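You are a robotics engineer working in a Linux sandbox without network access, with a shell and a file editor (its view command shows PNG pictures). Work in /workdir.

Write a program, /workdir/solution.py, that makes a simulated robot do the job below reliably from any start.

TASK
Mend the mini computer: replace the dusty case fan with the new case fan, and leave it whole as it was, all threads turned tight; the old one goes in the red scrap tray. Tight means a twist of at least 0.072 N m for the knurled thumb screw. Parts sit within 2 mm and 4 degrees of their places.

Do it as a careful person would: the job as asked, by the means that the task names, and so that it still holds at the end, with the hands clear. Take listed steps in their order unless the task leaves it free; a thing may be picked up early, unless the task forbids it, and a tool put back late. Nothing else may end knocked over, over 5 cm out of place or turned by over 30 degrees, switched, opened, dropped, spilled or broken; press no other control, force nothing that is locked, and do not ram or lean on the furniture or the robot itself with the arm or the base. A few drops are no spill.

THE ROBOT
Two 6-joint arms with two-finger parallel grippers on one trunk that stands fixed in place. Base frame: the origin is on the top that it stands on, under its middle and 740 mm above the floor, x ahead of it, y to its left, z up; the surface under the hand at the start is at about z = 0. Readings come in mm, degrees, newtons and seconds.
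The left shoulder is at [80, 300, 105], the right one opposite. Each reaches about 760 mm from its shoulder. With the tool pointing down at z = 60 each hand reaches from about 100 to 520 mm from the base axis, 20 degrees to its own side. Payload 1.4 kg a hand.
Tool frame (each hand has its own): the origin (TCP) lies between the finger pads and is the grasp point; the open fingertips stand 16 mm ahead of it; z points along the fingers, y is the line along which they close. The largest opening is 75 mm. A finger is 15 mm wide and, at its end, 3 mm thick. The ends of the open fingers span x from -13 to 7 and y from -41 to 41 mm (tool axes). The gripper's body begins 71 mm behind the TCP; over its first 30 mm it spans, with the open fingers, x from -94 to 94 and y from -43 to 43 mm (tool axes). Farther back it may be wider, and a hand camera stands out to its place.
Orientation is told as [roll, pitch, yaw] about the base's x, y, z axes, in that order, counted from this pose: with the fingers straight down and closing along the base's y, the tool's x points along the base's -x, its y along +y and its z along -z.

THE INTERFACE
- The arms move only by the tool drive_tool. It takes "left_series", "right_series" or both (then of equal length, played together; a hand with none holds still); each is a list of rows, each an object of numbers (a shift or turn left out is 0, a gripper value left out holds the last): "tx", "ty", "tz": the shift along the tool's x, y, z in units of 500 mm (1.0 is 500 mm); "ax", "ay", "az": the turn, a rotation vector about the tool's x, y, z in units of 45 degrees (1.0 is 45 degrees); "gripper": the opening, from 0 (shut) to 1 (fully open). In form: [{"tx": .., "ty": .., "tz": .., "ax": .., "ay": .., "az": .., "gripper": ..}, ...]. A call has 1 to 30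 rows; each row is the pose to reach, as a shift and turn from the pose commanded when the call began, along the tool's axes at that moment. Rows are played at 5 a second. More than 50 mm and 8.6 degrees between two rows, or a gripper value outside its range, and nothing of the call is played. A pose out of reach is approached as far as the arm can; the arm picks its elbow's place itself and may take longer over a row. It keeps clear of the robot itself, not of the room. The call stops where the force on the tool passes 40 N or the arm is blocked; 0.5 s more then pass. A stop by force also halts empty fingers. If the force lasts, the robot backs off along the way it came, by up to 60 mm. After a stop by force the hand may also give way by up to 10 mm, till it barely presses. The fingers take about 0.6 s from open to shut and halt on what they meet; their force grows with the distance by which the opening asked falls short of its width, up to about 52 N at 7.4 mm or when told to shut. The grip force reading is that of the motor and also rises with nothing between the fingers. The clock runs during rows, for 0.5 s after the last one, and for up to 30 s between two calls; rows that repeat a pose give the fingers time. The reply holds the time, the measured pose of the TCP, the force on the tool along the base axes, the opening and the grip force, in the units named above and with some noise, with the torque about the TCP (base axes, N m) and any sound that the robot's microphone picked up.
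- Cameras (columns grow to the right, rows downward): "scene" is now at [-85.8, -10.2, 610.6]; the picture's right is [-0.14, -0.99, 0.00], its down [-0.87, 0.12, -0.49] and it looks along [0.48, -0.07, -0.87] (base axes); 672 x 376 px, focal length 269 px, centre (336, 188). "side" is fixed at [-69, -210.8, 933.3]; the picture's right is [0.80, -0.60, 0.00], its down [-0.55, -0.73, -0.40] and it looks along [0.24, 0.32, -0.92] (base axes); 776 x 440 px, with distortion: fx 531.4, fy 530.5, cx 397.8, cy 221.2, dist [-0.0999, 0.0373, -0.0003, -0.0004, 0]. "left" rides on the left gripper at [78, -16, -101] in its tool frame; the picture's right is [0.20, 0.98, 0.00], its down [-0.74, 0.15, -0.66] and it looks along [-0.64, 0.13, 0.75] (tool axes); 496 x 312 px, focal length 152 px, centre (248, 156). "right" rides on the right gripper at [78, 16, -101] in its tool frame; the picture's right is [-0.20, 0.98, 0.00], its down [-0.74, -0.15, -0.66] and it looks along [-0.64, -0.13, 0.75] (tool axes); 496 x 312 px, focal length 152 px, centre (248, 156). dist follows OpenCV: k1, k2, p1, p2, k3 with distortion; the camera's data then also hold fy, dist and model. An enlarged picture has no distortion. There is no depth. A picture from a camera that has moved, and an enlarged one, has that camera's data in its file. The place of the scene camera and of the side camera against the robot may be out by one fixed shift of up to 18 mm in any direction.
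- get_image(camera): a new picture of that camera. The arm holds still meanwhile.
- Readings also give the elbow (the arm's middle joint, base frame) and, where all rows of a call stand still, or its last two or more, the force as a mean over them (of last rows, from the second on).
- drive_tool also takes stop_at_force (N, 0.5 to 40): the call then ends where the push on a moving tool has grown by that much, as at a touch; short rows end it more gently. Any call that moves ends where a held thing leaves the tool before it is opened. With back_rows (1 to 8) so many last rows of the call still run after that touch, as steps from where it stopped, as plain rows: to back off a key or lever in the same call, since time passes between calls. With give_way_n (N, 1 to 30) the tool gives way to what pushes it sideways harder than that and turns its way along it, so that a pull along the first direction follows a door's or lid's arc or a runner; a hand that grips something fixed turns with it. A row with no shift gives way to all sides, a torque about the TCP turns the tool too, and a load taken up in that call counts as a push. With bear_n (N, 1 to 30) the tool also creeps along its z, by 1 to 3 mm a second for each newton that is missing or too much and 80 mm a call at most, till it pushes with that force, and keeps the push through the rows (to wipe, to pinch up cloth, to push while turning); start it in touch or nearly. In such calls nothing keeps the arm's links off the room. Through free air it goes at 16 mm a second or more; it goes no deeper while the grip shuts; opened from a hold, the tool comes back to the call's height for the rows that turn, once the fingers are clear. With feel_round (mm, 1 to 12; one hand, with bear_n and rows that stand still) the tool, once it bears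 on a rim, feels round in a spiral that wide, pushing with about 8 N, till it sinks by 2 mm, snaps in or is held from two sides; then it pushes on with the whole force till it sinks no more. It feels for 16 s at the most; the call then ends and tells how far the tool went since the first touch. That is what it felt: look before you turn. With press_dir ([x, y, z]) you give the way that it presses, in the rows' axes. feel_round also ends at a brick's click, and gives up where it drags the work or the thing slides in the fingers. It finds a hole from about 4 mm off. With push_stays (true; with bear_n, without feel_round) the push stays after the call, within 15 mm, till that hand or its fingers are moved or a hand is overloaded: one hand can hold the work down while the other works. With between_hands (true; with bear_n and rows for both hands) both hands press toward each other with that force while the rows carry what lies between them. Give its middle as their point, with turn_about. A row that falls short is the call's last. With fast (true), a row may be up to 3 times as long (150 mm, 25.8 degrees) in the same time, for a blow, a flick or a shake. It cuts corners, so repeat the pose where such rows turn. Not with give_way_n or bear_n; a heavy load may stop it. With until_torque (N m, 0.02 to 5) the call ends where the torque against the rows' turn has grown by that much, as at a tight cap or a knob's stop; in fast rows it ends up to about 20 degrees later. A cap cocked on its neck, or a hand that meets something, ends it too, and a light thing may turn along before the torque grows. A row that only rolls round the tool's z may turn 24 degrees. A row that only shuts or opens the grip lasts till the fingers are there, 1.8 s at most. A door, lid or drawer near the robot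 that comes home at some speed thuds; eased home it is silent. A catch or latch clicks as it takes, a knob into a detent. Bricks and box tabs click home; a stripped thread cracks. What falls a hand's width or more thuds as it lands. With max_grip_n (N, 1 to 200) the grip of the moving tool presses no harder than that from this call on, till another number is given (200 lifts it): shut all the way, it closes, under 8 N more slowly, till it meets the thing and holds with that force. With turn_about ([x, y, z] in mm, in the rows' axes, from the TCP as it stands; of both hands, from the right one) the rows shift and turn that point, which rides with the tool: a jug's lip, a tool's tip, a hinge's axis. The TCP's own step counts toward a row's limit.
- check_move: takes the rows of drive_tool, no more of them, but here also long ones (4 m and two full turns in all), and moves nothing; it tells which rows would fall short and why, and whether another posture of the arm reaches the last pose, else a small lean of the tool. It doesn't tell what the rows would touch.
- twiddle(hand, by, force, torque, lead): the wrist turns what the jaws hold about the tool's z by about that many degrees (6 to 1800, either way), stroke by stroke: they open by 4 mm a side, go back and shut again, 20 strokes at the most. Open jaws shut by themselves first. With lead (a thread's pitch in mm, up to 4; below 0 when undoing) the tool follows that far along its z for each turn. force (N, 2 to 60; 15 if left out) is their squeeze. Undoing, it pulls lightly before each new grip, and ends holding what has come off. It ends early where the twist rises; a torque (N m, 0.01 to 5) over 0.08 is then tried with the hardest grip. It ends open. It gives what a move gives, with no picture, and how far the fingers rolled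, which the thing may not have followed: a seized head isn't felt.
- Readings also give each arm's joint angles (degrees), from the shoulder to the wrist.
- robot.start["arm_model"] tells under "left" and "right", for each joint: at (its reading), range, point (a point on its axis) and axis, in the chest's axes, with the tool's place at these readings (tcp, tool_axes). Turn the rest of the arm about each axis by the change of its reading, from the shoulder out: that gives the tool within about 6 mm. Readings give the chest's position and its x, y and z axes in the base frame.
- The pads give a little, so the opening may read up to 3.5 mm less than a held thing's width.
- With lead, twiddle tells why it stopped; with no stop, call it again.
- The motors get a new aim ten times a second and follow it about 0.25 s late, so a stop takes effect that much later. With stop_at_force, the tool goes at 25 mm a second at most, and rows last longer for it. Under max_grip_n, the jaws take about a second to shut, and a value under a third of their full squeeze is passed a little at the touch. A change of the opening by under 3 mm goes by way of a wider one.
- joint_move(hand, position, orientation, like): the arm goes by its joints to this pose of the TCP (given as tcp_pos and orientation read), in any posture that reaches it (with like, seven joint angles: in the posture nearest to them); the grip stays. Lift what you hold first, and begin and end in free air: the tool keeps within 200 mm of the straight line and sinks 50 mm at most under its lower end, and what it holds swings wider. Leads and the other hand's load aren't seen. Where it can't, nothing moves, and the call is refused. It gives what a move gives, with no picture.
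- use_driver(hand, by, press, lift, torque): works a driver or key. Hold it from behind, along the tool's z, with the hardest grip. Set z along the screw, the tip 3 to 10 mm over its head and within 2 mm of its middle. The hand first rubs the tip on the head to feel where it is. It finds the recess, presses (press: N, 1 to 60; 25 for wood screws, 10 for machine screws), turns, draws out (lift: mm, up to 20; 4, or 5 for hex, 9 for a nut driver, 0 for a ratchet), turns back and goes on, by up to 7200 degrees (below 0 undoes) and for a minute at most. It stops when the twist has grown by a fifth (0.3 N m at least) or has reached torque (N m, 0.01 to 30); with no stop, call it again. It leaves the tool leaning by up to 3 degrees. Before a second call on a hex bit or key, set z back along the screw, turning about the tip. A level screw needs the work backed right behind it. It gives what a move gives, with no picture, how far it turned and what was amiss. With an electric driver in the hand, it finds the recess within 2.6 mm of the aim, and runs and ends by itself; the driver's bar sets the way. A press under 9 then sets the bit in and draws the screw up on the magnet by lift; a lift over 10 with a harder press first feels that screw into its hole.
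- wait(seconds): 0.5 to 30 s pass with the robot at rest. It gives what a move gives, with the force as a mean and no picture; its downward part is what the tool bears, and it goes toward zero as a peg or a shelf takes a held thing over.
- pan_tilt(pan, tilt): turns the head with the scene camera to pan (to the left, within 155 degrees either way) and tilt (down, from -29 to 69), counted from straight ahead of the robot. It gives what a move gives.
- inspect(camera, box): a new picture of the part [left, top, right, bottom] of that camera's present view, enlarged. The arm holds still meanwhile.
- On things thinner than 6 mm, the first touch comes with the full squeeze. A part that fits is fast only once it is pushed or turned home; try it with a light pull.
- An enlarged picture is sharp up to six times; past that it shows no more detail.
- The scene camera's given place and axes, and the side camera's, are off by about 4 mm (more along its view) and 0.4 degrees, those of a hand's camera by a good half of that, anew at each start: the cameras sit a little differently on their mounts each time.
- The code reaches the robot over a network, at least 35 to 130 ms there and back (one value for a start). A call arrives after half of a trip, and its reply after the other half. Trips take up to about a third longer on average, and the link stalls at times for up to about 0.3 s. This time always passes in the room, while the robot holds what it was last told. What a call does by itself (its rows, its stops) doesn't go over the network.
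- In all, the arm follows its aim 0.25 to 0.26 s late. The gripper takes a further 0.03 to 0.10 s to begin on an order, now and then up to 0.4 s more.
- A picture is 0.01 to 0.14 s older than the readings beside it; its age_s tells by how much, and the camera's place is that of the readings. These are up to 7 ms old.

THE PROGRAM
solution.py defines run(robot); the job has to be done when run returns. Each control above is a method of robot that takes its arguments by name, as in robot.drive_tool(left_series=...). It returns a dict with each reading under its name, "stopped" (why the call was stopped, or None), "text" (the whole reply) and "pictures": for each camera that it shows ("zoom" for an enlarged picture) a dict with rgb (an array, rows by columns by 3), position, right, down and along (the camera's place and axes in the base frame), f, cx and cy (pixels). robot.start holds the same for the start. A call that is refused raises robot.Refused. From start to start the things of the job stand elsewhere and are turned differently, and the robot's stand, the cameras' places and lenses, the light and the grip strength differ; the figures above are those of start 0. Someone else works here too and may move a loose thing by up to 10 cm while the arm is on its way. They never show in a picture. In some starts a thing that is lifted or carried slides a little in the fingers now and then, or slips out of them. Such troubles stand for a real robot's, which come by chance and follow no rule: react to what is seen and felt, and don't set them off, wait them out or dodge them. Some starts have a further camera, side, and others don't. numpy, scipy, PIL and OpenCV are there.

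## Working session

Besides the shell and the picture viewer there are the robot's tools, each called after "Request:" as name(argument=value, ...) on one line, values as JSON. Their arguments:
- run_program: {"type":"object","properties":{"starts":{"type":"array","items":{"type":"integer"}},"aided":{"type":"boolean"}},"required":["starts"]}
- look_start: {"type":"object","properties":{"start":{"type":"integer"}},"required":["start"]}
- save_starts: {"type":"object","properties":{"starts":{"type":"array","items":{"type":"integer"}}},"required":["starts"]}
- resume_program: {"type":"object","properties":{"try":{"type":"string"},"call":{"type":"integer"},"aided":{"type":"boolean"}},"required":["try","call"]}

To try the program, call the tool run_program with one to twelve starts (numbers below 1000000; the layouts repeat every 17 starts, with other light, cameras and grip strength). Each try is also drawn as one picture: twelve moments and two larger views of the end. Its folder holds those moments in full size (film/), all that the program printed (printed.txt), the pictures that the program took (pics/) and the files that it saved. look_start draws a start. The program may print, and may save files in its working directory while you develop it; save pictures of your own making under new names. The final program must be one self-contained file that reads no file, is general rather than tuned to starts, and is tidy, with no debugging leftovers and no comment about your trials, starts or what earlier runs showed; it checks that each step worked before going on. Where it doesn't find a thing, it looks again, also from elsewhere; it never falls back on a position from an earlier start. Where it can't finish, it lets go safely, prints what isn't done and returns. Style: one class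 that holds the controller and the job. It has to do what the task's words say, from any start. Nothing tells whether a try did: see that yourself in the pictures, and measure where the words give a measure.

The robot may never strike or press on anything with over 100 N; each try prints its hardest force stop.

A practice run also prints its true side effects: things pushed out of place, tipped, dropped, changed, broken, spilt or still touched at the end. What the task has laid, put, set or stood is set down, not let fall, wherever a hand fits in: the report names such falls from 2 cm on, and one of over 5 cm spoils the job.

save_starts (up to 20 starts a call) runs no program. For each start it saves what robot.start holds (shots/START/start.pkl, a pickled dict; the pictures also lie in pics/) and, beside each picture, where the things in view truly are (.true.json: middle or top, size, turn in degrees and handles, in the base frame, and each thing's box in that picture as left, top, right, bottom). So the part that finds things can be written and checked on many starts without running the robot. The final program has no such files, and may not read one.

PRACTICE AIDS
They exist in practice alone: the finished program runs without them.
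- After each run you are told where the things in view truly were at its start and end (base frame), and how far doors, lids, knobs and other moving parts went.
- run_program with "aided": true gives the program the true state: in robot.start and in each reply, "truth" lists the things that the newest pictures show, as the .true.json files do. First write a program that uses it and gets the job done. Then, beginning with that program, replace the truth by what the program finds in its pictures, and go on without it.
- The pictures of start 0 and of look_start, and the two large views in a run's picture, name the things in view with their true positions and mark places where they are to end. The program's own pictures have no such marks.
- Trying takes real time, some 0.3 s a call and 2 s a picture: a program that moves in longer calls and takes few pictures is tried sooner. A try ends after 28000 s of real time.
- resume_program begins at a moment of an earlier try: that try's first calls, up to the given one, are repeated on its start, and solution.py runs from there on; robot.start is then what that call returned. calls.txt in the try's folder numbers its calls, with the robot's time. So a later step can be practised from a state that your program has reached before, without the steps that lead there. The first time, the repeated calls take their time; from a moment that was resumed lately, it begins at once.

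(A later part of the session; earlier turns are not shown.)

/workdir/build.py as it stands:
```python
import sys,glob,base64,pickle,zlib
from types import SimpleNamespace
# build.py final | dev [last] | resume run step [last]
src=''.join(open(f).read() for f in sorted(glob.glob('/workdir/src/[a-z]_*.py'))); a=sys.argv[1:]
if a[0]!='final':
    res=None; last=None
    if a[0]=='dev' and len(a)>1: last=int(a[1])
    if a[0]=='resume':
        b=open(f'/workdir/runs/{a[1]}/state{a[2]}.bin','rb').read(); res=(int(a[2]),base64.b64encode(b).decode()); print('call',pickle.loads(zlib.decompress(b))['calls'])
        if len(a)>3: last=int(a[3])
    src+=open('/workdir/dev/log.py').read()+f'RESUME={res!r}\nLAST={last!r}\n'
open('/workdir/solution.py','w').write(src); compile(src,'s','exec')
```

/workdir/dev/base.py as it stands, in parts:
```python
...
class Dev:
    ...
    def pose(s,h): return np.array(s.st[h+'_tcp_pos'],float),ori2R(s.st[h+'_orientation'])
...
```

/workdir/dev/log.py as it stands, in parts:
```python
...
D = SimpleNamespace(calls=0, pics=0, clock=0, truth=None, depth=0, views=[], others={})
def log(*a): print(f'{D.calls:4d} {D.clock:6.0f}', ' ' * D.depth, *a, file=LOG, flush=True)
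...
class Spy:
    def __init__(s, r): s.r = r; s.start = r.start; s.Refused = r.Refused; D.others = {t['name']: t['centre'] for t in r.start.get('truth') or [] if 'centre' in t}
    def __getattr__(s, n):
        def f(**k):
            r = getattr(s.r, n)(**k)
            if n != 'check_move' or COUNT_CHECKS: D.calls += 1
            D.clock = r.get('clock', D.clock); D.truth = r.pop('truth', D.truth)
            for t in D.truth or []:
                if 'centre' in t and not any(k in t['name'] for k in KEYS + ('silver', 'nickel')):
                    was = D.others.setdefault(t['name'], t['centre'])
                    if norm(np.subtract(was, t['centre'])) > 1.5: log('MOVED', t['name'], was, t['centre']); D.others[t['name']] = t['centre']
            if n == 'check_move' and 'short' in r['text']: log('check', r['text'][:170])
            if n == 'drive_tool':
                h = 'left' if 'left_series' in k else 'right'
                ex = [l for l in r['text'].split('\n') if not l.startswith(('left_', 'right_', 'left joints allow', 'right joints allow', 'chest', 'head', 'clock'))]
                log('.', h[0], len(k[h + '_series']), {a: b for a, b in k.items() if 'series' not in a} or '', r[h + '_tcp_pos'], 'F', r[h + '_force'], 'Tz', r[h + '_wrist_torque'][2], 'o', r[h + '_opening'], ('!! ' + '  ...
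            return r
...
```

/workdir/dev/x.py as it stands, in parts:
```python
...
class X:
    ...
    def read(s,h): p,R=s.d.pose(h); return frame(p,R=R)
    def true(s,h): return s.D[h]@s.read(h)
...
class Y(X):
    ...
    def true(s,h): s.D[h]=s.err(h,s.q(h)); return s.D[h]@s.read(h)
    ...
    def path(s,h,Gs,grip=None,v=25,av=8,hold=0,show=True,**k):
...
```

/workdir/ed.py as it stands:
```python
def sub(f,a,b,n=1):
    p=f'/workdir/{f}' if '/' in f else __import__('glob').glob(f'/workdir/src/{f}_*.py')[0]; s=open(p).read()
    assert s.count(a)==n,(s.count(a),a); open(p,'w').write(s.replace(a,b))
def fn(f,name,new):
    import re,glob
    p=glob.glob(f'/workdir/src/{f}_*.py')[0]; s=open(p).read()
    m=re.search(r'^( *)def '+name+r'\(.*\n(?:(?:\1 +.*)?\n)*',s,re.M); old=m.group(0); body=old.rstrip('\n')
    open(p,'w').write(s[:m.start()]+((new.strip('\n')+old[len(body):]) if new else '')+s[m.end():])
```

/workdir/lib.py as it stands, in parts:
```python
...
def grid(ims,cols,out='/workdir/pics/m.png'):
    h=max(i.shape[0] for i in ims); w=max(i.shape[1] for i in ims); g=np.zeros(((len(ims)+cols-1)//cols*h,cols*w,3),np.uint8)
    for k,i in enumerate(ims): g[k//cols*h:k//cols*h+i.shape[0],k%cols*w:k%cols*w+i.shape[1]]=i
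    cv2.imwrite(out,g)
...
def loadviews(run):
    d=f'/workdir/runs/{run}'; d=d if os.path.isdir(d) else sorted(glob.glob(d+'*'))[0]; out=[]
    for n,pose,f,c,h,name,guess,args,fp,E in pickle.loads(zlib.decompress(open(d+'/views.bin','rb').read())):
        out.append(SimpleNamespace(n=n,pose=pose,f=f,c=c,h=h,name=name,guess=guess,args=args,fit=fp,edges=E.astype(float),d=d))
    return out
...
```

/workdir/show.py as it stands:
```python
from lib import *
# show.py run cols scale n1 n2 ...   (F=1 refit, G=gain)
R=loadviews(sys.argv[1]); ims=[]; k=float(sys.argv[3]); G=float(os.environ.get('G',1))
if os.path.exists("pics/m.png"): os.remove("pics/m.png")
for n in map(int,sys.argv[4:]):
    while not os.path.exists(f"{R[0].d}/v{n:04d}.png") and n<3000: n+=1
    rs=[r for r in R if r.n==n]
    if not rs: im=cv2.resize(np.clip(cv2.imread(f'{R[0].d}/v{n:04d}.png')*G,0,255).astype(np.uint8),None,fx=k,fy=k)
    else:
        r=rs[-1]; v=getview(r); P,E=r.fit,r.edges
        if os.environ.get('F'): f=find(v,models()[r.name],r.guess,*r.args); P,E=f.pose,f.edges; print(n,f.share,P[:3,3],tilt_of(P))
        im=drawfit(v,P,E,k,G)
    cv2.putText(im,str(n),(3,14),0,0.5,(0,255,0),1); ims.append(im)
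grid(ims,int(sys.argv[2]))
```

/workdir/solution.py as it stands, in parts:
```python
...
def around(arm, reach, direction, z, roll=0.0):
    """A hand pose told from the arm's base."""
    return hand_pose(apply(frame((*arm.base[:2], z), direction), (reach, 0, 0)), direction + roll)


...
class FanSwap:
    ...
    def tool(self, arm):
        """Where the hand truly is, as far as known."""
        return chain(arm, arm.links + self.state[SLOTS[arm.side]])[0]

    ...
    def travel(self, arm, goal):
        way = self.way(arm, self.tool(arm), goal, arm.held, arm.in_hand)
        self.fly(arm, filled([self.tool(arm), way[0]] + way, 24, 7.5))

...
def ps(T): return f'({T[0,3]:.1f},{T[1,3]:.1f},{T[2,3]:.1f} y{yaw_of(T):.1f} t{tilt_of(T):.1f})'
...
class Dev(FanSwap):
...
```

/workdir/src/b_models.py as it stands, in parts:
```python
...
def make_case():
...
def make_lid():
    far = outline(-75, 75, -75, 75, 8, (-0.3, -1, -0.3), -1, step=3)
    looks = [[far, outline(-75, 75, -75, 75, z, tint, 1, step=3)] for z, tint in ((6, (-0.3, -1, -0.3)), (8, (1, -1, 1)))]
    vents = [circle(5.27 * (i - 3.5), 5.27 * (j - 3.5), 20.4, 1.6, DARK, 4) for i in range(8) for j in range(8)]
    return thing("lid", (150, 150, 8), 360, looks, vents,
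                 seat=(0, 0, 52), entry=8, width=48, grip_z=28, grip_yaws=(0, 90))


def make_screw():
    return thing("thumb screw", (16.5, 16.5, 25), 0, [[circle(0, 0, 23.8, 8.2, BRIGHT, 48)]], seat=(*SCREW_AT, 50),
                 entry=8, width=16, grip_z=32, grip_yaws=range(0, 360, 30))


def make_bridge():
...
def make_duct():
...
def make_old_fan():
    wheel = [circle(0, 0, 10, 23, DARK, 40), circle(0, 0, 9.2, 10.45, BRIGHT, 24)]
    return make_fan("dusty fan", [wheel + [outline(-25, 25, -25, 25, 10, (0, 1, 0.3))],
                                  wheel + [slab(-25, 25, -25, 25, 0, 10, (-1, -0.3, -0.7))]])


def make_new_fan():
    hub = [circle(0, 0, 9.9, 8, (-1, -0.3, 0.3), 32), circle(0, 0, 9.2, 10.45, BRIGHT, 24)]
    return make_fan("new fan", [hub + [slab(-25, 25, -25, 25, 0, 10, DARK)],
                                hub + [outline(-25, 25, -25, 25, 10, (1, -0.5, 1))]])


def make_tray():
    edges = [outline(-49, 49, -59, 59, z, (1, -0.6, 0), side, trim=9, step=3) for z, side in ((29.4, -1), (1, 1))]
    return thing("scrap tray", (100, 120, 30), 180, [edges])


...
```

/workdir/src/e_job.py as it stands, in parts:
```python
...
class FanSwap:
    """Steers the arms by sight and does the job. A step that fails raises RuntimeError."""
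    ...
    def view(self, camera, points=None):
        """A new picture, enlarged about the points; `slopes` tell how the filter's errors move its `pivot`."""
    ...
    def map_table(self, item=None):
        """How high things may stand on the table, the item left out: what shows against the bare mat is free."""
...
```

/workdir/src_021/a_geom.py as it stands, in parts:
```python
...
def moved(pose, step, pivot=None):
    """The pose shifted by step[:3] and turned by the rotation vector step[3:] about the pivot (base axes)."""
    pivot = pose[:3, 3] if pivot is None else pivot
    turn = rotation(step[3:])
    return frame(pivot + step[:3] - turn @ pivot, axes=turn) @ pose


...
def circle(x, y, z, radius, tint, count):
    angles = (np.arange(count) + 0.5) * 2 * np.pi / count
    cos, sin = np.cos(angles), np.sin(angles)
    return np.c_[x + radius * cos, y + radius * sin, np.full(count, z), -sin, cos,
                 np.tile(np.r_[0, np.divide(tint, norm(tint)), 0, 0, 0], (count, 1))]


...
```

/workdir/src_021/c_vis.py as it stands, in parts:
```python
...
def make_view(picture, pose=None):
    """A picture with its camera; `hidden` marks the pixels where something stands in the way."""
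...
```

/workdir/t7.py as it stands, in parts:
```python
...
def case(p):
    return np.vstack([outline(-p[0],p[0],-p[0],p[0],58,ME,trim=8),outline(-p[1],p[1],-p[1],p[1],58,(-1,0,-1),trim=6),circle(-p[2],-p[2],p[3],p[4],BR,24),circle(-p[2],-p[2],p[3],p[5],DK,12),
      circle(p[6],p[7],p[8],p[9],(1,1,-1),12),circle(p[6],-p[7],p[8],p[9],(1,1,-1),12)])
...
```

```bash
cd /workdir && grep MOVED runs/029_start13/log.txt | cut -c1-120 | awk 'NR<12||NR%6==0'; ./L 029_start13/ 600 660 | grep "right thumb" | cut -c1-130; G=1.3 python3 show.py 029_start13/ 3 0.8 602 604 631 641 658 603 630 657 597
```

```text
 578    853   MOVED leaflet [539.0, 600.0, 133.0] [472.0, -62.0, 133.0]
 593    882   MOVED leaflet [472.0, -62.0, 133.0] [465.0, 63.0, 133.0]
 593    882   MOVED green cross screwdriver [381.0, 285.0, 70.0] [378.0, 304.0, 70.0]
 593    882   MOVED screwdriver foot [380.0, 285.0, 20.0] [378.0, 304.0, 20.0]
 593    882   MOVED leaflet [465.0, 63.0, 133.0] [539.0, 600.0, 133.0]
 594    884   MOVED leaflet [539.0, 600.0, 133.0] [465.0, 63.0, 133.0]
 594    884   MOVED leaflet [465.0, 63.0, 133.0] [539.0, 600.0, 133.0]
 595    886     MOVED leaflet [539.0, 600.0, 133.0] [465.0, 63.0, 133.0]
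 595    886     MOVED leaflet [465.0, 63.0, 133.0] [539.0, 600.0, 133.0]
 596    886    MOVED leaflet [539.0, 600.0, 133.0] [465.0, 63.0, 133.0]
 596    886    MOVED leaflet [465.0, 63.0, 133.0] [539.0, 600.0, 133.0]
 597    886    MOVED leaflet [539.0, 600.0, 133.0] [465.0, 63.0, 133.0]
 600    891     MOVED leaflet [539.0, 600.0, 133.0] [465.0, 63.0, 133.0]
 603    891     MOVED leaflet [539.0, 600.0, 133.0] [465.0, 63.0, 133.0]
 606    893     MOVED leaflet [539.0, 600.0, 133.0] [465.0, 63.0, 133.0]
 609    894     MOVED leaflet [539.0, 600.0, 133.0] [465.0, 63.0, 133.0]
 612    896     MOVED leaflet [539.0, 600.0, 133.0] [465.0, 63.0, 133.0]
 615    897     MOVED leaflet [539.0, 600.0, 133.0] [465.0, 63.0, 133.0]
 618    898     MOVED leaflet [539.0, 600.0, 133.0] [465.0, 63.0, 133.0]
 621    900     MOVED leaflet [539.0, 600.0, 133.0] [465.0, 63.0, 133.0]
 624    901     MOVED leaflet [539.0, 600.0, 133.0] [465.0, 63.0, 133.0]
 627    902     MOVED leaflet [539.0, 600.0, 133.0] [465.0, 63.0, 133.0]
 630    904     MOVED leaflet [539.0, 600.0, 133.0] [465.0, 63.0, 133.0]
 633    907     MOVED leaflet [539.0, 600.0, 133.0] [465.0, 63.0, 133.0]
 636    909    MOVED leaflet [539.0, 600.0, 133.0] [465.0, 63.0, 133.0]
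 639    914     MOVED leaflet [539.0, 600.0, 133.0] [465.0, 63.0, 133.0]
 642    914     MOVED leaflet [539.0, 600.0, 133.0] [465.0, 63.0, 133.0]
 645    916     MOVED leaflet [539.0, 600.0, 133.0] [465.0, 63.0, 133.0]
 648    917     MOVED leaflet [539.0, 600.0, 133.0] [465.0, 63.0, 133.0]
 651    918     MOVED leaflet [539.0, 600.0, 133.0] [465.0, 63.0, 133.0]
 654    920     MOVED leaflet [539.0, 600.0, 133.0] [465.0, 63.0, 133.0]
 657    921     MOVED leaflet [539.0, 600.0, 133.0] [465.0, 63.0, 133.0]
 660    924     MOVED leaflet [539.0, 600.0, 133.0] [465.0, 63.0, 133.0]
 663    926    MOVED leaflet [539.0, 600.0, 133.0] [465.0, 63.0, 133.0]
 668    931     MOVED leaflet [539.0, 600.0, 133.0] [465.0, 63.0, 133.0]
 671    933      MOVED leaflet [539.0, 600.0, 133.0] [465.0, 63.0, 133.0]
 674    934      MOVED leaflet [539.0, 600.0, 133.0] [465.0, 63.0, 133.0]
 677    936      MOVED leaflet [539.0, 600.0, 133.0] [465.0, 63.0, 133.0]
 680    937      MOVED leaflet [539.0, 600.0, 133.0] [465.0, 63.0, 133.0]
 683    938      MOVED leaflet [539.0, 600.0, 133.0] [465.0, 63.0, 133.0]
 686    940      MOVED leaflet [539.0, 600.0, 133.0] [465.0, 63.0, 133.0]
 689    941      MOVED leaflet [539.0, 600.0, 133.0] [465.0, 63.0, 133.0]
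 692    942      MOVED leaflet [539.0, 600.0, 133.0] [465.0, 63.0, 133.0]
 695    944      MOVED leaflet [539.0, 600.0, 133.0] [465.0, 63.0, 133.0]
 698    946     MOVED leaflet [539.0, 600.0, 133.0] [465.0, 63.0, 133.0]
 701    949    MOVED leaflet [539.0, 600.0, 133.0] [465.0, 63.0, 133.0]
 704    952    MOVED leaflet [539.0, 600.0, 133.0] [465.0, 63.0, 133.0]
 707    954     MOVED leaflet [539.0, 600.0, 133.0] [465.0, 63.0, 133.0]
 710    956      MOVED leaflet [539.0, 600.0, 133.0] [465.0, 63.0, 133.0]
 713    957      MOVED leaflet [539.0, 600.0, 133.0] [465.0, 63.0, 133.0]
 716    958      MOVED leaflet [539.0, 600.0, 133.0] [465.0, 63.0, 133.0]
 719    960      MOVED leaflet [539.0, 600.0, 133.0] [465.0, 63.0, 133.0]
 722    961      MOVED leaflet [539.0, 600.0, 133.0] [465.0, 63.0, 133.0]
 725    962      MOVED leaflet [539.0, 600.0, 133.0] [465.0, 63.0, 133.0]
 728    964     MOVED leaflet [539.0, 600.0, 133.0] [465.0, 63.0, 133.0]
 731    968    MOVED leaflet [539.0, 600.0, 133.0] [465.0, 63.0, 133.0]
 734    970    MOVED leaflet [539.0, 600.0, 133.0] [465.0, 63.0, 133.0]
 737    972     MOVED leaflet [539.0, 600.0, 133.0] [465.0, 63.0, 133.0]
 740    974      MOVED leaflet [539.0, 600.0, 133.0] [465.0, 63.0, 133.0]
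 743    976      MOVED leaflet [539.0, 600.0, 133.0] [465.0, 63.0, 133.0]
 746    977      MOVED leaflet [539.0, 600.0, 133.0] [465.0, 63.0, 133.0]
 749    979     MOVED leaflet [539.0, 600.0, 133.0] [465.0, 63.0, 133.0]
 752    982    MOVED leaflet [539.0, 600.0, 133.0] [465.0, 63.0, 133.0]
 757    986    MOVED leaflet [539.0, 600.0, 133.0] [465.0, 63.0, 133.0]
 760    986     MOVED leaflet [539.0, 600.0, 133.0] [465.0, 63.0, 133.0]
 763    988     MOVED leaflet [539.0, 600.0, 133.0] [465.0, 63.0, 133.0]
 766    990     MOVED leaflet [539.0, 600.0, 133.0] [465.0, 63.0, 133.0]
 769    991     MOVED leaflet [539.0, 600.0, 133.0] [465.0, 63.0, 133.0]
 772    992     MOVED leaflet [539.0, 600.0, 133.0] [465.0, 63.0, 133.0]
 775    994     MOVED leaflet [539.0, 600.0, 133.0] [465.0, 63.0, 133.0]
 778    995     MOVED leaflet [539.0, 600.0, 133.0] [465.0, 63.0, 133.0]
 781    996     MOVED leaflet [539.0, 600.0, 133.0] [465.0, 63.0, 133.0]
 784   1002  MOVED leaflet [539.0, 600.0, 133.0] [465.0, 63.0, 133.0]
 787   1002   MOVED leaflet [539.0, 600.0, 133.0] [465.0, 63.0, 133.0]
 827   1058   MOVED leaflet [539.0, 600.0, 133.0] [465.0, 63.0, 133.0]
 845   1093     MOVED leaflet [539.0, 600.0, 133.0] [469.0, 81.0, 133.0]
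 850   1097     MOVED leaflet [539.0, 600.0, 133.0] [469.0, 81.0, 133.0]
 853   1097     MOVED leaflet [539.0, 600.0, 133.0] [469.0, 81.0, 133.0]
 856   1099     MOVED leaflet [539.0, 600.0, 133.0] [469.0, 81.0, 133.0]
 859   1101     MOVED leaflet [539.0, 600.0, 133.0] [469.0, 81.0, 133.0]
 862   1102     MOVED leaflet [539.0, 600.0, 133.0] [469.0, 81.0, 133.0]
 865   1104     MOVED leaflet [539.0, 600.0, 133.0] [469.0, 81.0, 133.0]
 868   1105     MOVED leaflet [539.0, 600.0, 133.0] [469.0, 81.0, 133.0]
 871   1106     MOVED leaflet [539.0, 600.0, 133.0] [469.0, 81.0, 133.0]
 874   1108     MOVED leaflet [539.0, 600.0, 133.0] [469.0, 81.0, 133.0]
 877   1109     MOVED leaflet [539.0, 600.0, 133.0] [469.0, 81.0, 133.0]
 880   1112     MOVED leaflet [539.0, 600.0, 133.0] [469.0, 81.0, 133.0]
 883   1115     MOVED leaflet [539.0, 600.0, 133.0] [469.0, 81.0, 133.0]
 602 891 fit 602 right thumb screw r8 share 0.93 hits 45/48 (203.2,-135.6,53.6 y0.3 t0.4) d [0.6 -7.9 -11.7 0. -0. 0.] 0.1s
 604 891 fit 604 right thumb screw r8 share 0.93 hits 45/48 (203.2,-135.6,53.6 y0.3 t0.4) d [0.6 -7.9 -11.7 0. -0. 0.] 0.1s
 607 893 fit 607 right thumb screw r8 share 0.95 hits 46/48 (203.6,-135.9,52.9 y0.3 t0.4) d [0.6 -8. -11.9 0. 0. 0.] 0.1s
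 610 894 fit 610 right thumb screw r8 share 0.94 hits 45/48 (202.6,-136.7,50.7 y0.3 t0.4) d [0.6 -8. -11.7 0. 0. 0.] 0.1s
 613 896 fit 613 right thumb screw r8 share 0.94 hits 45/48 (203.3,-136.8,50.4 y0.3 t0.4) d [0.6 -7.9 -11.7 0. 0. 0.] 0.1s
 616 897 fit 616 right thumb screw r8 share 0.94 hits 45/48 (203.2,-136.9,49.3 y0.3 t0.4) d [0.6 -8. -11.8 0. 0. 0.] 0.1s
 619 898 fit 619 right thumb screw r8 share 0.95 hits 46/48 (202.9,-137.1,47.5 y0.3 t0.4) d [0.6 -8. -11.8 0. 0. 0.] 0.1s
 622 900 fit 622 right thumb screw r8 share 0.94 hits 45/48 (203.4,-136.3,47.1 y0.3 t0.3) d [0.6 -7.8 -11.4 0. -0. 0.] 0.1s
 625 901 fit 625 right thumb screw r8 share 0.96 hits 46/48 (202.8,-136.4,44.9 y0.3 t0.5) d [0.5 -7.5 -11.8 0. -0. -0.] 0.1s
 628 902 fit 628 right thumb screw r8 share 0.96 hits 46/48 (202.9,-136.3,44.3 y0.3 t0.5) d [0.5 -7.4 -11.7 0. 0. 0.] 0.1s
 631 904 fit 631 right thumb screw r8 share 0.94 hits 45/48 (202.3,-136.9,42.9 y0.3 t0.5) d [0.6 -7.6 -12.2 0. 0. 0.] 0.1s
 641 914 fit 641 right thumb screw r8 share 0.96 hits 46/48 (202.9,-143.6,53.8 y0.6 t0.3) d [0.3 -7.2 -11.7 0. 0. 0.] 0.1s
 643 914 fit 643 right thumb screw r8 share 0.96 hits 46/48 (202.9,-143.6,53.7 y0.6 t0.3) d [0.3 -7.2 -11.8 0. 0. 0.] 0.1s
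 646 916 fit 646 right thumb screw r8 share 0.96 hits 46/48 (203.9,-142.1,53.0 y0.7 t0.4) d [0.3 -7.1 -11.7 0. 0. 0.] 0.1s
 649 917 fit 649 right thumb screw r8 share 0.96 hits 46/48 (203.5,-140.8,52.3 y1.0 t0.4) d [0.4 -7. -11.7 0. 0. 0.] 0.1s
 652 918 fit 652 right thumb screw r8 share 0.97 hits 46/48 (203.5,-139.4,51.4 y1.2 t0.5) d [0.5 -7.2 -11.9 0. 0. 0.] 0.1s
 655 920 fit 655 right thumb screw r8 share 0.96 hits 46/48 (203.1,-137.8,50.6 y1.3 t0.5) d [0.4 -7.1 -11.9 0. 0. 0.] 0.2s
 658 921 fit 658 right thumb screw r8 share 0.81 hits 39/48 (201.6,-129.1,59.9 y1.3 t0.6) d [-0.9 0.8 -0.4 0. 0. 0.] 0.1s
```

View /workdir/pics/m.png

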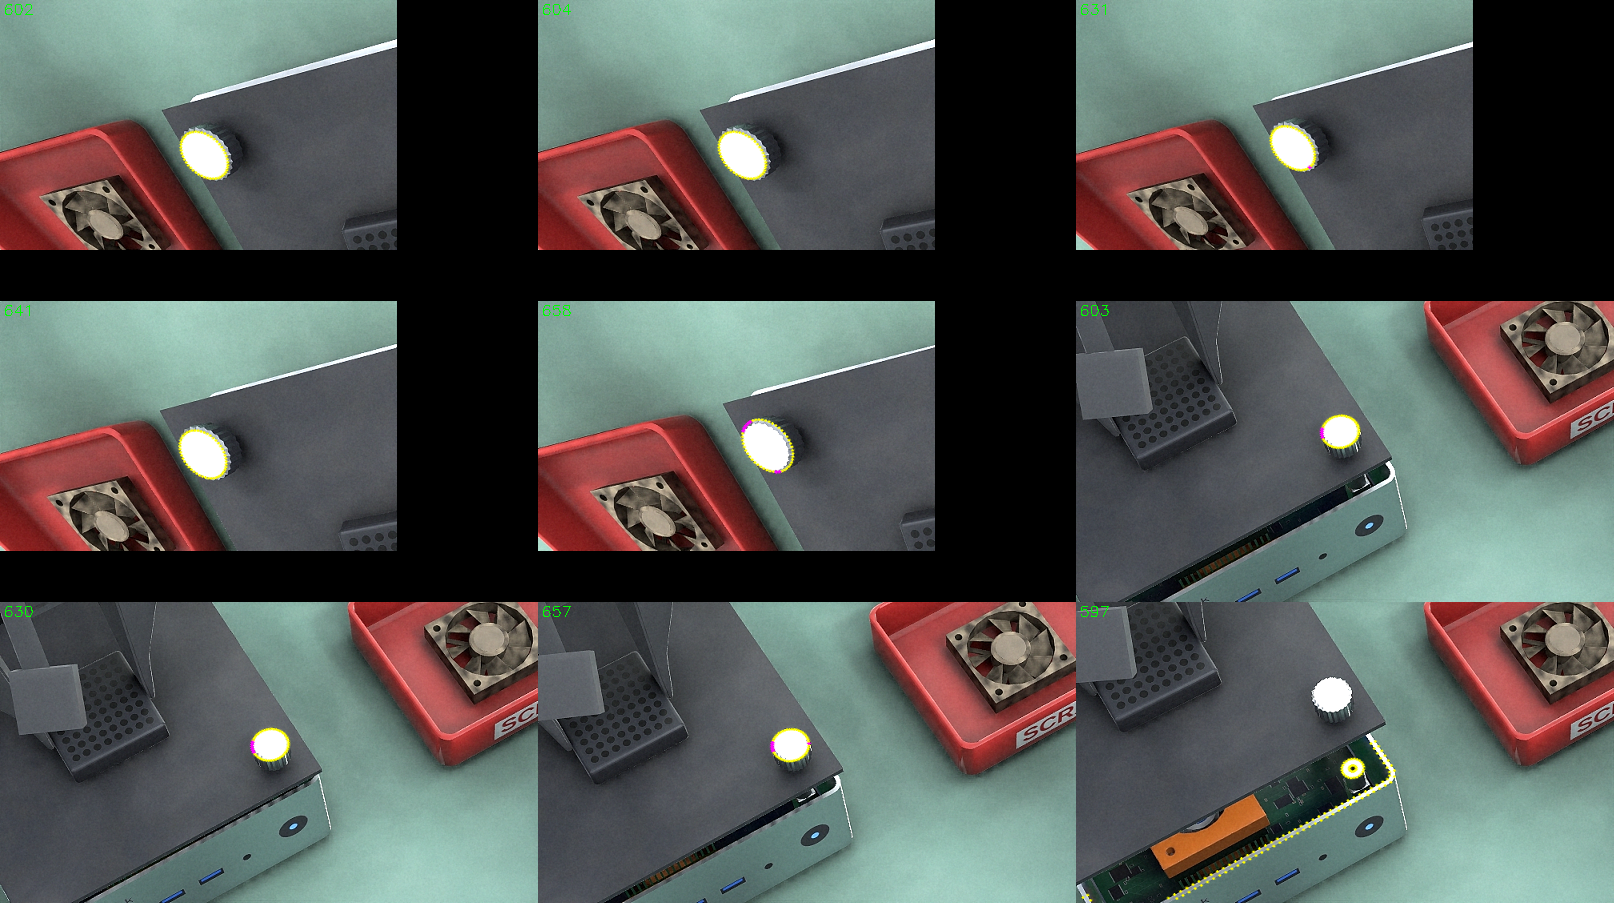

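```bash
cd /workdir && cat > e1.py <<'E'
from ed import *
sub('dev/log.py',"""                    was = D.others.setdefault(t['name'], t['centre'])
                    if norm(np.subtract(was, t['centre'])) > 1.5: log('MOVED', t['name'], was, t['centre']); D.others[t['name']] = t['centre']""","""                    key = t['name'], t['name'] == 'leaflet' and round(t['centre'][1] / 700)
                    was = D.others.setdefault(key, t['centre'])
                    if norm(np.subtract(was, t['centre'])) > 1.5: log('MOVED', t['name'], was, t['centre']); D.others[key] = t['centre']""")
sub('dev/log.py',"; D.others = {t['name']: t['centre'] for t in r.start.get('truth') or [] if 'centre' in t}","")
E
python3 e1.py; V=1 ./L 029_start13/ 564 596 | grep -v "learn\|MOVED" | cut -c1-170 | tail -32; cat mp.py; ls runs/029_start13/film runs/029_start13/pics | head -30; grep -n "^ *593\|^593" runs/029_start13/calls.txt | cut -c1-300
```

```text
 566 844 . r 12 [99.4,-529.1,188.2] F [0.0,3.5,-3.3] Tz 0.05 o 33.4 
 567 844 fit 567 scene lid r9 share 0.98 hits 442/648 (408.9,-439.0,-1.5 y0.0 t0.2) d [0.4 0.2 -0. 0. -0. 0.] 0.5s
 568 844 fit 568 scene computer r9 share 0.97 hits 409/420 (259.9,-68.5,-0.2 y0.5 t0.3) d [1. -1.2 -0.5 -0.3 0.1 -0.3] 0.3s
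 569 844 fit 569 scene scrap tray r9 share 0.98 hits 116/236 (236.2,-267.6,2.5 y0.3 t0.2) d [0.4 -0. -0.1 -0. -0. 0.] 0.2s
 570 844 misfit -> [400.05,54.26]
 577 844 plan -> [right,(0.0,0.0,28.0 y-0.0 t0.0),(260.1,-68.5,51.9 y0.5 t0.3)]
 578 853 . r 30 [271.2,-122.2,188.8] F [-3.9,-3.3,-3.1] Tz 0.06 o 33.4 
 579 856 . r 12 [263.4,-69.3,109.1] F [-0.2,0.0,2.1] Tz 0.05 o 33.4 
 580 856 fit 580 right computer r12 share 0.93 hits 334/420 (261.5,-69.1,-1.0 y0.4 t0.4) d [1.6 -0.5 -0.9 -0.2 -0.2 -0.1] 0.4s
 580 856 PICK right lid (0.0,0.0,28.0 y-0.0 t0.0) 
 581 858 . r 2 [263.1,-69.0,109.1] F [-2.4,-2.1,-0.2] Tz 0.01 o 59.4 
 582 864 . r 30 [410.7,-445.1,112.1] F [-5.3,3.1,-2.3] Tz 0.0 o 59.4 
 583 864 fit 583 right lid r12 share 0.99 hits 432/648 (409.0,-438.4,-1.3 y0.4 t1.2) d [0.1 0.6 0.2 -0.9 0.9 0.4] 0.5s
 584 867 . r 10 [409.4,-441.2,43.5] F [-0.7,-0.3,2.6] Tz 0.03 o 59.4 
 584 867 glide miss [-1. 0.2 -0.1 0.2 0.3 0.1]
 585 867 fit 585 right lid r6 share 0.98 hits 406/648 (407.9,-439.5,-1.2 y0.1 t1.4) d [-1.1 -1.1 0.1 -0.2 0. -0.3] 0.3s
 586 869 . r 4 {'stop_at_force': 22} [408.3,-442.0,36.6] F [-4.2,2.2,0.7] Tz 0.05 o 59.4 
 587 870 . r 4 {'stop_at_force': 22} [408.6,-444.0,31.9] F [-0.4,0.1,2.5] Tz 0.04 o 59.4 
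 588 871 . r 2 {'stop_at_force': 22} [407.6,-443.8,29.0] F [-5.4,2.7,0.4] Tz 0.04 o 59.4 
 588 871 feel miss [-1.1 0.5 -0.6 0.1 0.2 0.1]
 589 873 . r 2 {'max_grip_n': 25} [408.2,-444.1,28.4] F [-8.0,2.9,-0.7] Tz 0.05 o 47.7 
 590 874 . r 4 {'stop_at_force': 22} [407.8,-444.3,32.4] F [0.2,0.3,-4.9] Tz 0.06 o 47.7 
 591 875 . r 4 {'stop_at_force': 22} [408.1,-443.1,38.0] F [0.6,-0.6,-4.1] Tz 0.02 o 47.7 
 591 875 feel miss [-0.6 -0.2 -2.2 0. 0.2 -0.1]
 592 875 fit 592 right lid r6 share 0.98 hits 396/648 (407.9,-439.4,7.6 y0.2 t1.5) d [0.6 0.2 0. -0. 0. 0.1] 0.4s
 592 875 TRUTH new[243,-58,25]y0; lid[409,-441,19]y-90; screw[348,-500,19]y-101; tray[240,-270,15]y-90
 593 882 . r 30 [259.7,-70.4,206.9] F [-4.0,-4.3,-5.7] Tz -0.02 o 47.5 
 594 884 . r 4 [260.3,-68.9,207.2] F [1.1,0.2,-0.3] Tz 0.05 o 47.5 
 594 884 CLOSE_LID right 
 595 886 . r 10 [263.3,-68.2,136.0] F [0.4,0.4,1.3] Tz 0.04 o 47.5 
 595 886 glide miss [0.2 -0.1 -1. 0.2 -0.3 -0.2]
 596 886 fit 596 right lid r6 share 0.83 hits 339/648 (261.0,-68.7,101.9 y0.6 t2.4) d [-0.1 0. -3.4 0. -2.1 0.3] 0.3s
from lib import *
d=pickle.loads(zlib.decompress(open(f'runs/{sys.argv[1]}/state{sys.argv[2]}.bin','rb').read()))
H=d['heights']; im=cv2.applyColorMap(np.clip(H*1.6,0,255).astype(np.uint8)[::-1,::-1],cv2.COLORMAP_JET); im[H[::-1,::-1]==0]=255; im=cv2.resize(im,None,fx=3,fy=3,interpolation=cv2.INTER_NEAREST)
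for x in range(0,600,100):
    for y in range(-600,700,100): cv2.circle(im,(int((680-y)*.75),int((600-x)*.75)),2 if x or y else 5,(0,0,0),-1)
v=cv2.imread(f'runs/{sys.argv[1]}/v{int(sys.argv[3]) if len(sys.argv)>3 else d["calls"]:04d}.png')
grid([im,cv2.resize(v,None,fx=1.4,fy=1.4)],2)
runs/029_start13/film:
00_0s.png
01_51s.png
02_85s.png
03_135s.png
04_196s.png
05_258s.png
06_368s.png
07_460s.png
08_639s.png
09_875s.png
10_972s.png
11_1117s.png

runs/029_start13/pics:
612_zoom.json
612_zoom.png
615_zoom.json
615_zoom.png
616_zoom.json
616_zoom.png
617_zoom.json
617_zoom.png
618_zoom.json
618_zoom.png
628_zoom.json
628_zoom.png
631_zoom.json
631_zoom.png
633_zoom.json
593:593 882.5 s drive_tool
```

View /workdir/runs/029_start13/film.png

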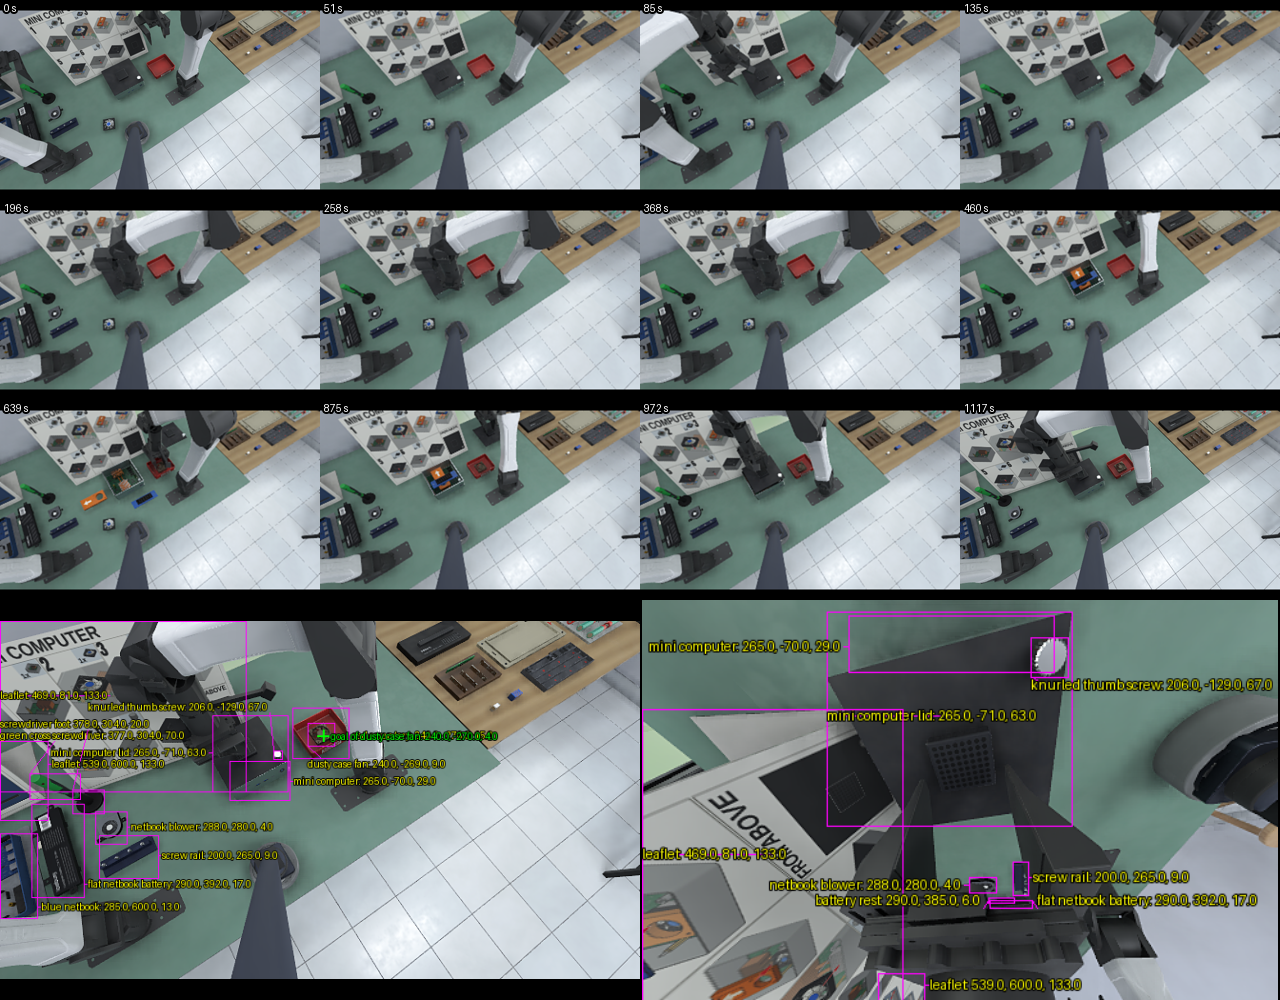

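```bash
cd /workdir && cat > mp2.py <<'E'
import sys,os,pickle,zlib,glob
src=''.join(open(f).read() for f in sorted(glob.glob('/workdir/src/[a-z]_*.py'))); exec(src)
from lib import grid,loadviews,getview
np.set_printoptions(precision=2,suppress=True,linewidth=200)
def job_at(run,step):
    """job at the end of the step's find_part"""
    R=loadviews(run); d=pickle.loads(zlib.decompress(open(f'{R[0].d}/state{step}.bin','rb').read()))
    j=FanSwap.__new__(FanSwap)
    j.case,j.lid,j.screw,j.tray=make_case(),make_lid(),make_screw(),make_tray(); j.bridge,j.duct,j.old_fan,j.new_fan=make_bridge(),make_duct(),make_old_fan(),make_new_fan()
    for k,p in d.pop('poses').items(): getattr(j,k).pose=p
    vars(j).update(d); j.tried=[]
    fitted={r.n for r in R}; n=d['calls']+1
    while not(os.path.exists(f'{R[0].d}/v{n:04d}.png') and n not in fitted): n+=1
    p,f,c,s=d['lens']['scene']; rgb=cv2.imread(f'{R[0].d}/v{n:04d}.png')[...,::-1]
    j.view=lambda *a: make_view(dict(rgb=rgb,f=f,cx=c[0]+.5,cy=c[1]+.5),moved(p,j.state[12:18]))
    item={2:j.lid,3:j.bridge,4:j.duct,5:j.old_fan,6:j.new_fan,7:j.duct,8:j.bridge,9:j.lid}[step]
    if item.pose is None: item.pose=j.case.pose@item.seat
    return j,item
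def mapim(j):
    H=j.tops; im=cv2.applyColorMap(np.clip(H*1.2,0,255).astype(np.uint8)[::-1,::-1],cv2.COLORMAP_JET); im[H[::-1,::-1]==0]=255; im=cv2.resize(im,None,fx=2,fy=2,interpolation=cv2.INTER_NEAREST)
    for x in range(0,600,100):
        for y in range(-600,700,100): cv2.circle(im,(int((680-y)*.5),int((600-x)*.5)),2 if x or y else 5,(0,0,0),-1)
    return im
if __name__=='__main__':
    ims=[]
    for a in sys.argv[1:]:
        run,step=a.split(':'); j,item=job_at(run,int(step)); j.map_table(item); ims+=[mapim(j),j.view().rgb[...,::-1]]
    grid(ims,2)
E
python3 mp2.py 024_start13:2 024_start13:9 024_start9:9
```

```text
(no output)
```

View /workdir/pics/m.png

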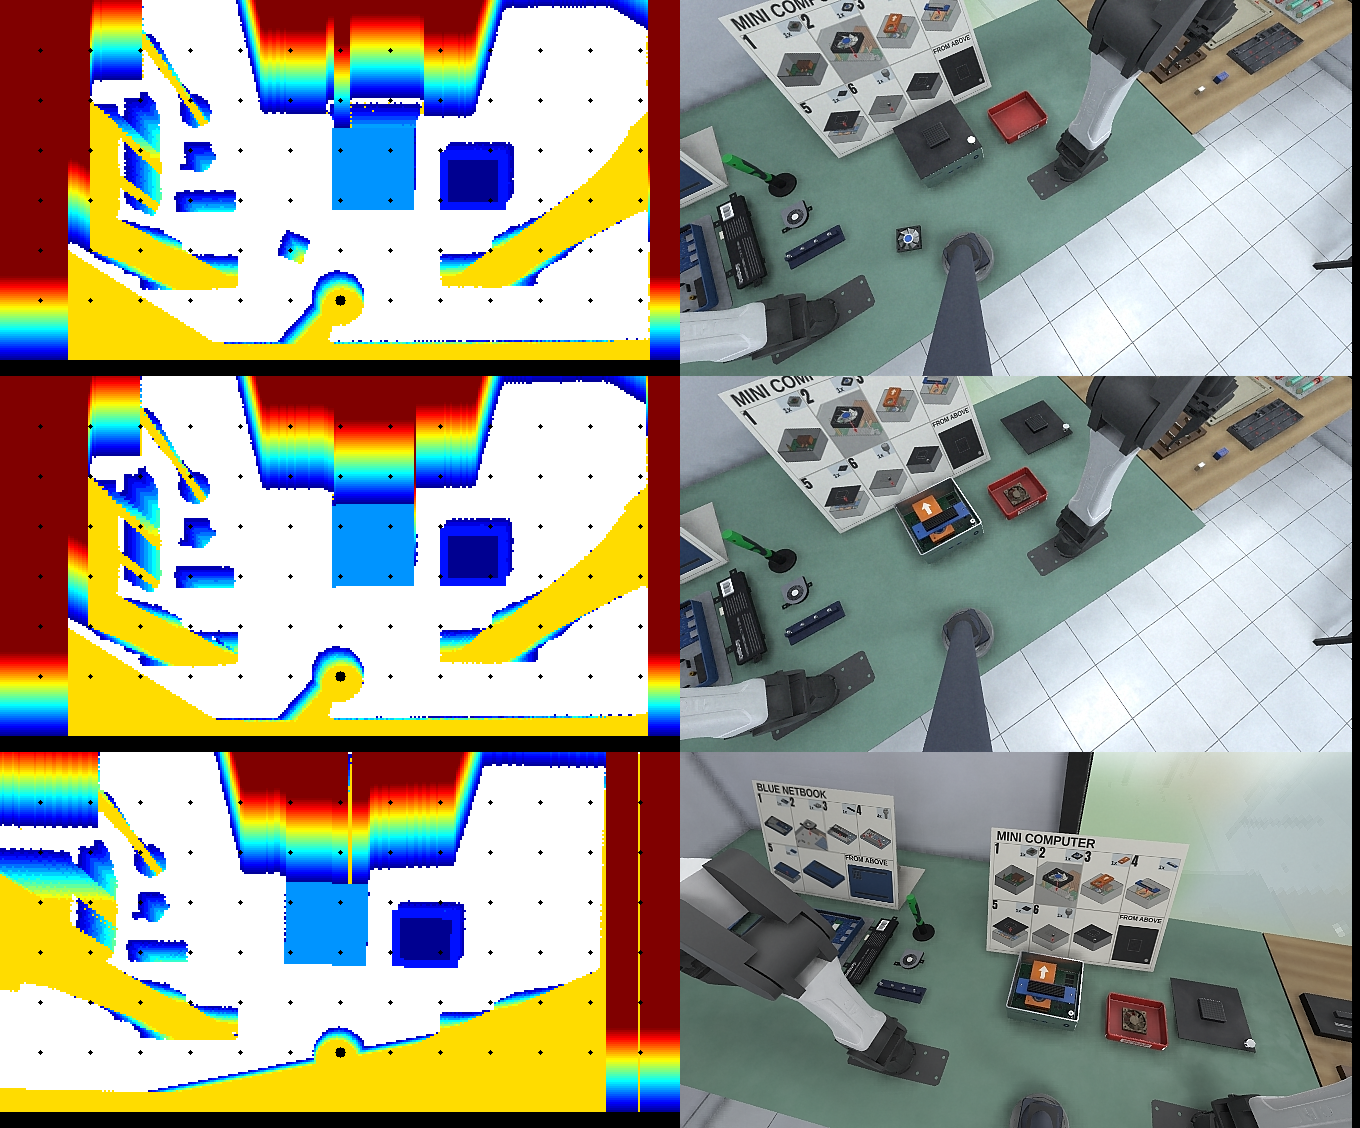

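```bash
cd /workdir && python3 - <<'E'
import json,glob
for s in range(17):
    L={}
    for f in glob.glob(f'/workdir/shots/{s}/**/*.true.json',recursive=True):
        d=json.load(open(f))
        for t in (d if isinstance(d,list) else d.get('things',d)):
            if t['name'] in('leaflet','mini computer'): L[(t['name'],tuple(t['centre']))]=(t['yaw'],t['size'])
    print(s,[(k[0][:4],k[1][:2],v[0]) for k,v in sorted(L.items())])
E
```

```text
0 [('leaf', (476.0, 68.0), -91.0), ('mini', (265.0, 30.0), -90.0)]
1 [('leaf', (480.0, 88.0), -95.0), ('mini', (265.0, 30.0), -90.0)]
2 [('leaf', (477.0, 61.0), -93.0), ('mini', (265.0, 30.0), -90.0)]
3 [('leaf', (485.0, 26.0), -94.0), ('mini', (265.0, 30.0), -90.0)]
4 [('leaf', (465.0, -29.0), -91.0), ('mini', (265.0, 30.0), -90.0)]
5 [('leaf', (469.0, -98.0), -88.0), ('leaf', (539.0, 600.0), -90.0), ('mini', (265.0, -70.0), -90.0)]
6 [('leaf', (464.0, -39.0), -89.0), ('mini', (265.0, -20.0), -90.0)]
7 [('leaf', (471.0, -31.0), -85.0), ('mini', (265.0, 130.0), -90.0)]
8 [('mini', (265.0, 80.0), -90.0)]
9 [('leaf', (466.0, -4.0), -86.0), ('mini', (265.0, 30.0), -90.0)]
10 [('leaf', (475.0, 15.0), -93.0), ('mini', (265.0, 30.0), -90.0)]
11 [('leaf', (487.0, 67.0), -90.0), ('mini', (265.0, 30.0), -90.0)]
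12 [('leaf', (488.0, -17.0), -90.0), ('mini', (265.0, 30.0), -90.0)]
13 [('leaf', (467.0, -61.0), -91.0), ('leaf', (539.0, 600.0), -90.0), ('mini', (265.0, -70.0), -90.0)]
14 [('leaf', (410.0, -73.0), -89.0), ('leaf', (489.0, 650.0), -90.0), ('mini', (215.0, -20.0), -90.0)]
15 [('leaf', (427.0, -64.0), -88.0), ('leaf', (489.0, 650.0), -90.0), ('mini', (215.0, -20.0), -90.0)]
16 [('leaf', (486.0, -15.0), -93.0), ('mini', (265.0, 30.0), -90.0)]
```

```bash
cd /workdir && cat > dev/exp_rest.py <<'E'

def set_aside(self, item):
    for reach, d, z in ((235, 80, 185), (235, 45, 185), (190, 60, 185), (190, 45, 185), (190, 30, 185), (160, 45, 185)):
        for arm in self.arms.values():
            try: self.travel(arm, around(arm, reach, d * arm.outward, z))
            except RuntimeError as e: log(e)
            log('EXP', reach, d, ps(self.tool(arm)), self.now[arm.side + '_joint angles'], self.now[arm.side + '_elbow'])
        self.view('scene')
    raise SystemExit
Dev.set_aside = set_aside
E
python3 build.py resume 024_start14 2 3 && cat dev/exp_rest.py >> solution.py; ls runs/024_start14 | grep -v "^v0" | tr '\n' ' '
python3 - <<'E'
from lib import *
# leaflet corners in start 9's scene picture (step 9 map view)
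d=pickle.loads(zlib.decompress(open('runs/024_start9/state9.bin','rb').read())); p,f,c,s=d['lens']['scene']; P=moved(p,d['state'][12:18])
def ray(u,v): r=P[:3,:3]@np.r_[(np.array([u,v])-c)/f,1]; return r/norm(r)
o=P[:3,3]; g=lambda u,v:(lambda r:o-r*o[2]/r[2])(ray(u,v))
a,b=g(986-680,950-752),g(1155-680,971-752); print(a,b,norm(a-b))
r1,r2=ray(993-680,828-752),ray(1188-680,844-752)
t=np.linalg.lstsq(np.c_[r1,-r2],a-b,rcond=None)[0]; print(o+r1*t[0],o+r2*t[1])
E
```

```text
call 162
calls.txt film film.png log.txt pics printed.txt solution.py state0.bin state1.bin state10.bin state11.bin state2.bin state3.bin state4.bin state5.bin state6.bin state7.bin state8.bin state9.bin views.bin [354.88 192.99   0.  ] [ 374.27 -235.17    0.  ] 428.6014094826727
[520.62 199.51 250.37] [ 540.26 -228.64  250.77]
```

Request:
resume_program(try="024_start14", call=162, aided=true)

```text
start 14: the program ran to its end; ended at 485 s after 18 calls; force stops 0; side effects: none; picture: runs/030_start14/film.png
truly, at the start (base frame, mm): new case fan middle [143.0, 201.0, 5.0], turned 112.0 degrees; mini computer lid middle [215.0, -20.0, 63.0], turned -90.0 degrees; knurled thumb screw middle [156.0, -79.0, 63.0], turned -90.0 degrees; scrap top [190.0, -220.0, 4.0], turned -90.0 degrees; green cross screwdriver middle [331.0, 335.0, 70.0], turned -90.0 degrees; screwdriver foot middle [330.0, 335.0, 20.0], turned -90.0 degrees; red scrap tray middle [190.0, -220.0, 15.0], turned -90.0 degrees; netbook blower middle [238.0, 330.0, 4.0], turned -90.0 degrees; flat netbook battery middle [240.0, 442.0, 17.0], turned 0.0 degrees; leaflet middle [410.0, -73.0, 133.0], turned -89.0 degrees; screw rail middle [150.0, 315.0, 9.0], turned -90.0 degrees; mini computer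 middle [215.0, -20.0, 29.0], turned -90.0 degrees; leaflet middle [489.0, 650.0, 133.0], turned -90.0 degrees; blue netbook middle [235.0, 650.0, 13.0], turned -90.0 degrees; nickel contact plate middle [117.0, -640.0, 15.0], turned -90.0 degrees; black pack lid middle [295.0, -710.0, 14.0], turned -90.0 degrees
truly, at the end (base frame, mm): new case fan middle [143.0, 201.0, 5.0], turned 112.0 degrees; mini computer lid middle [214.0, -20.0, 63.0], turned -90.0 degrees; knurled thumb screw middle [156.0, -79.0, 67.0], turned 99.0 degrees; scrap top [190.0, -220.0, 4.0], turned -90.0 degrees; flat netbook battery middle [240.0, 442.0, 17.0], turned 0.0 degrees; green cross screwdriver middle [331.0, 335.0, 70.0], turned -90.0 degrees; netbook blower middle [238.0, 330.0, 4.0], turned -90.0 degrees; screw rail middle [150.0, 315.0, 9.0], turned -90.0 degrees; screwdriver foot middle [330.0, 335.0, 20.0], turned -90.0 degrees; red scrap tray middle [190.0, -220.0, 15.0], turned -90.0 degrees; nickel contact plate middle [117.0, -640.0, 15.0], turned -90.0 degrees; blue netbook middle [235.0, 650.0, 13.0], turned -90.0 degrees; nickel contact plate middle [117.0, -680.0, 15.0], turned -90.0 degrees; green guard board middle [172.0, -700.0, 15.0], turned -90.0 degrees; slotted parts block middle [132.0, -700.0, 7.0], turned -90.0 degrees; nickel contact plate middle [117.0, -720.0, 15.0], turned -90.0 degrees
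```

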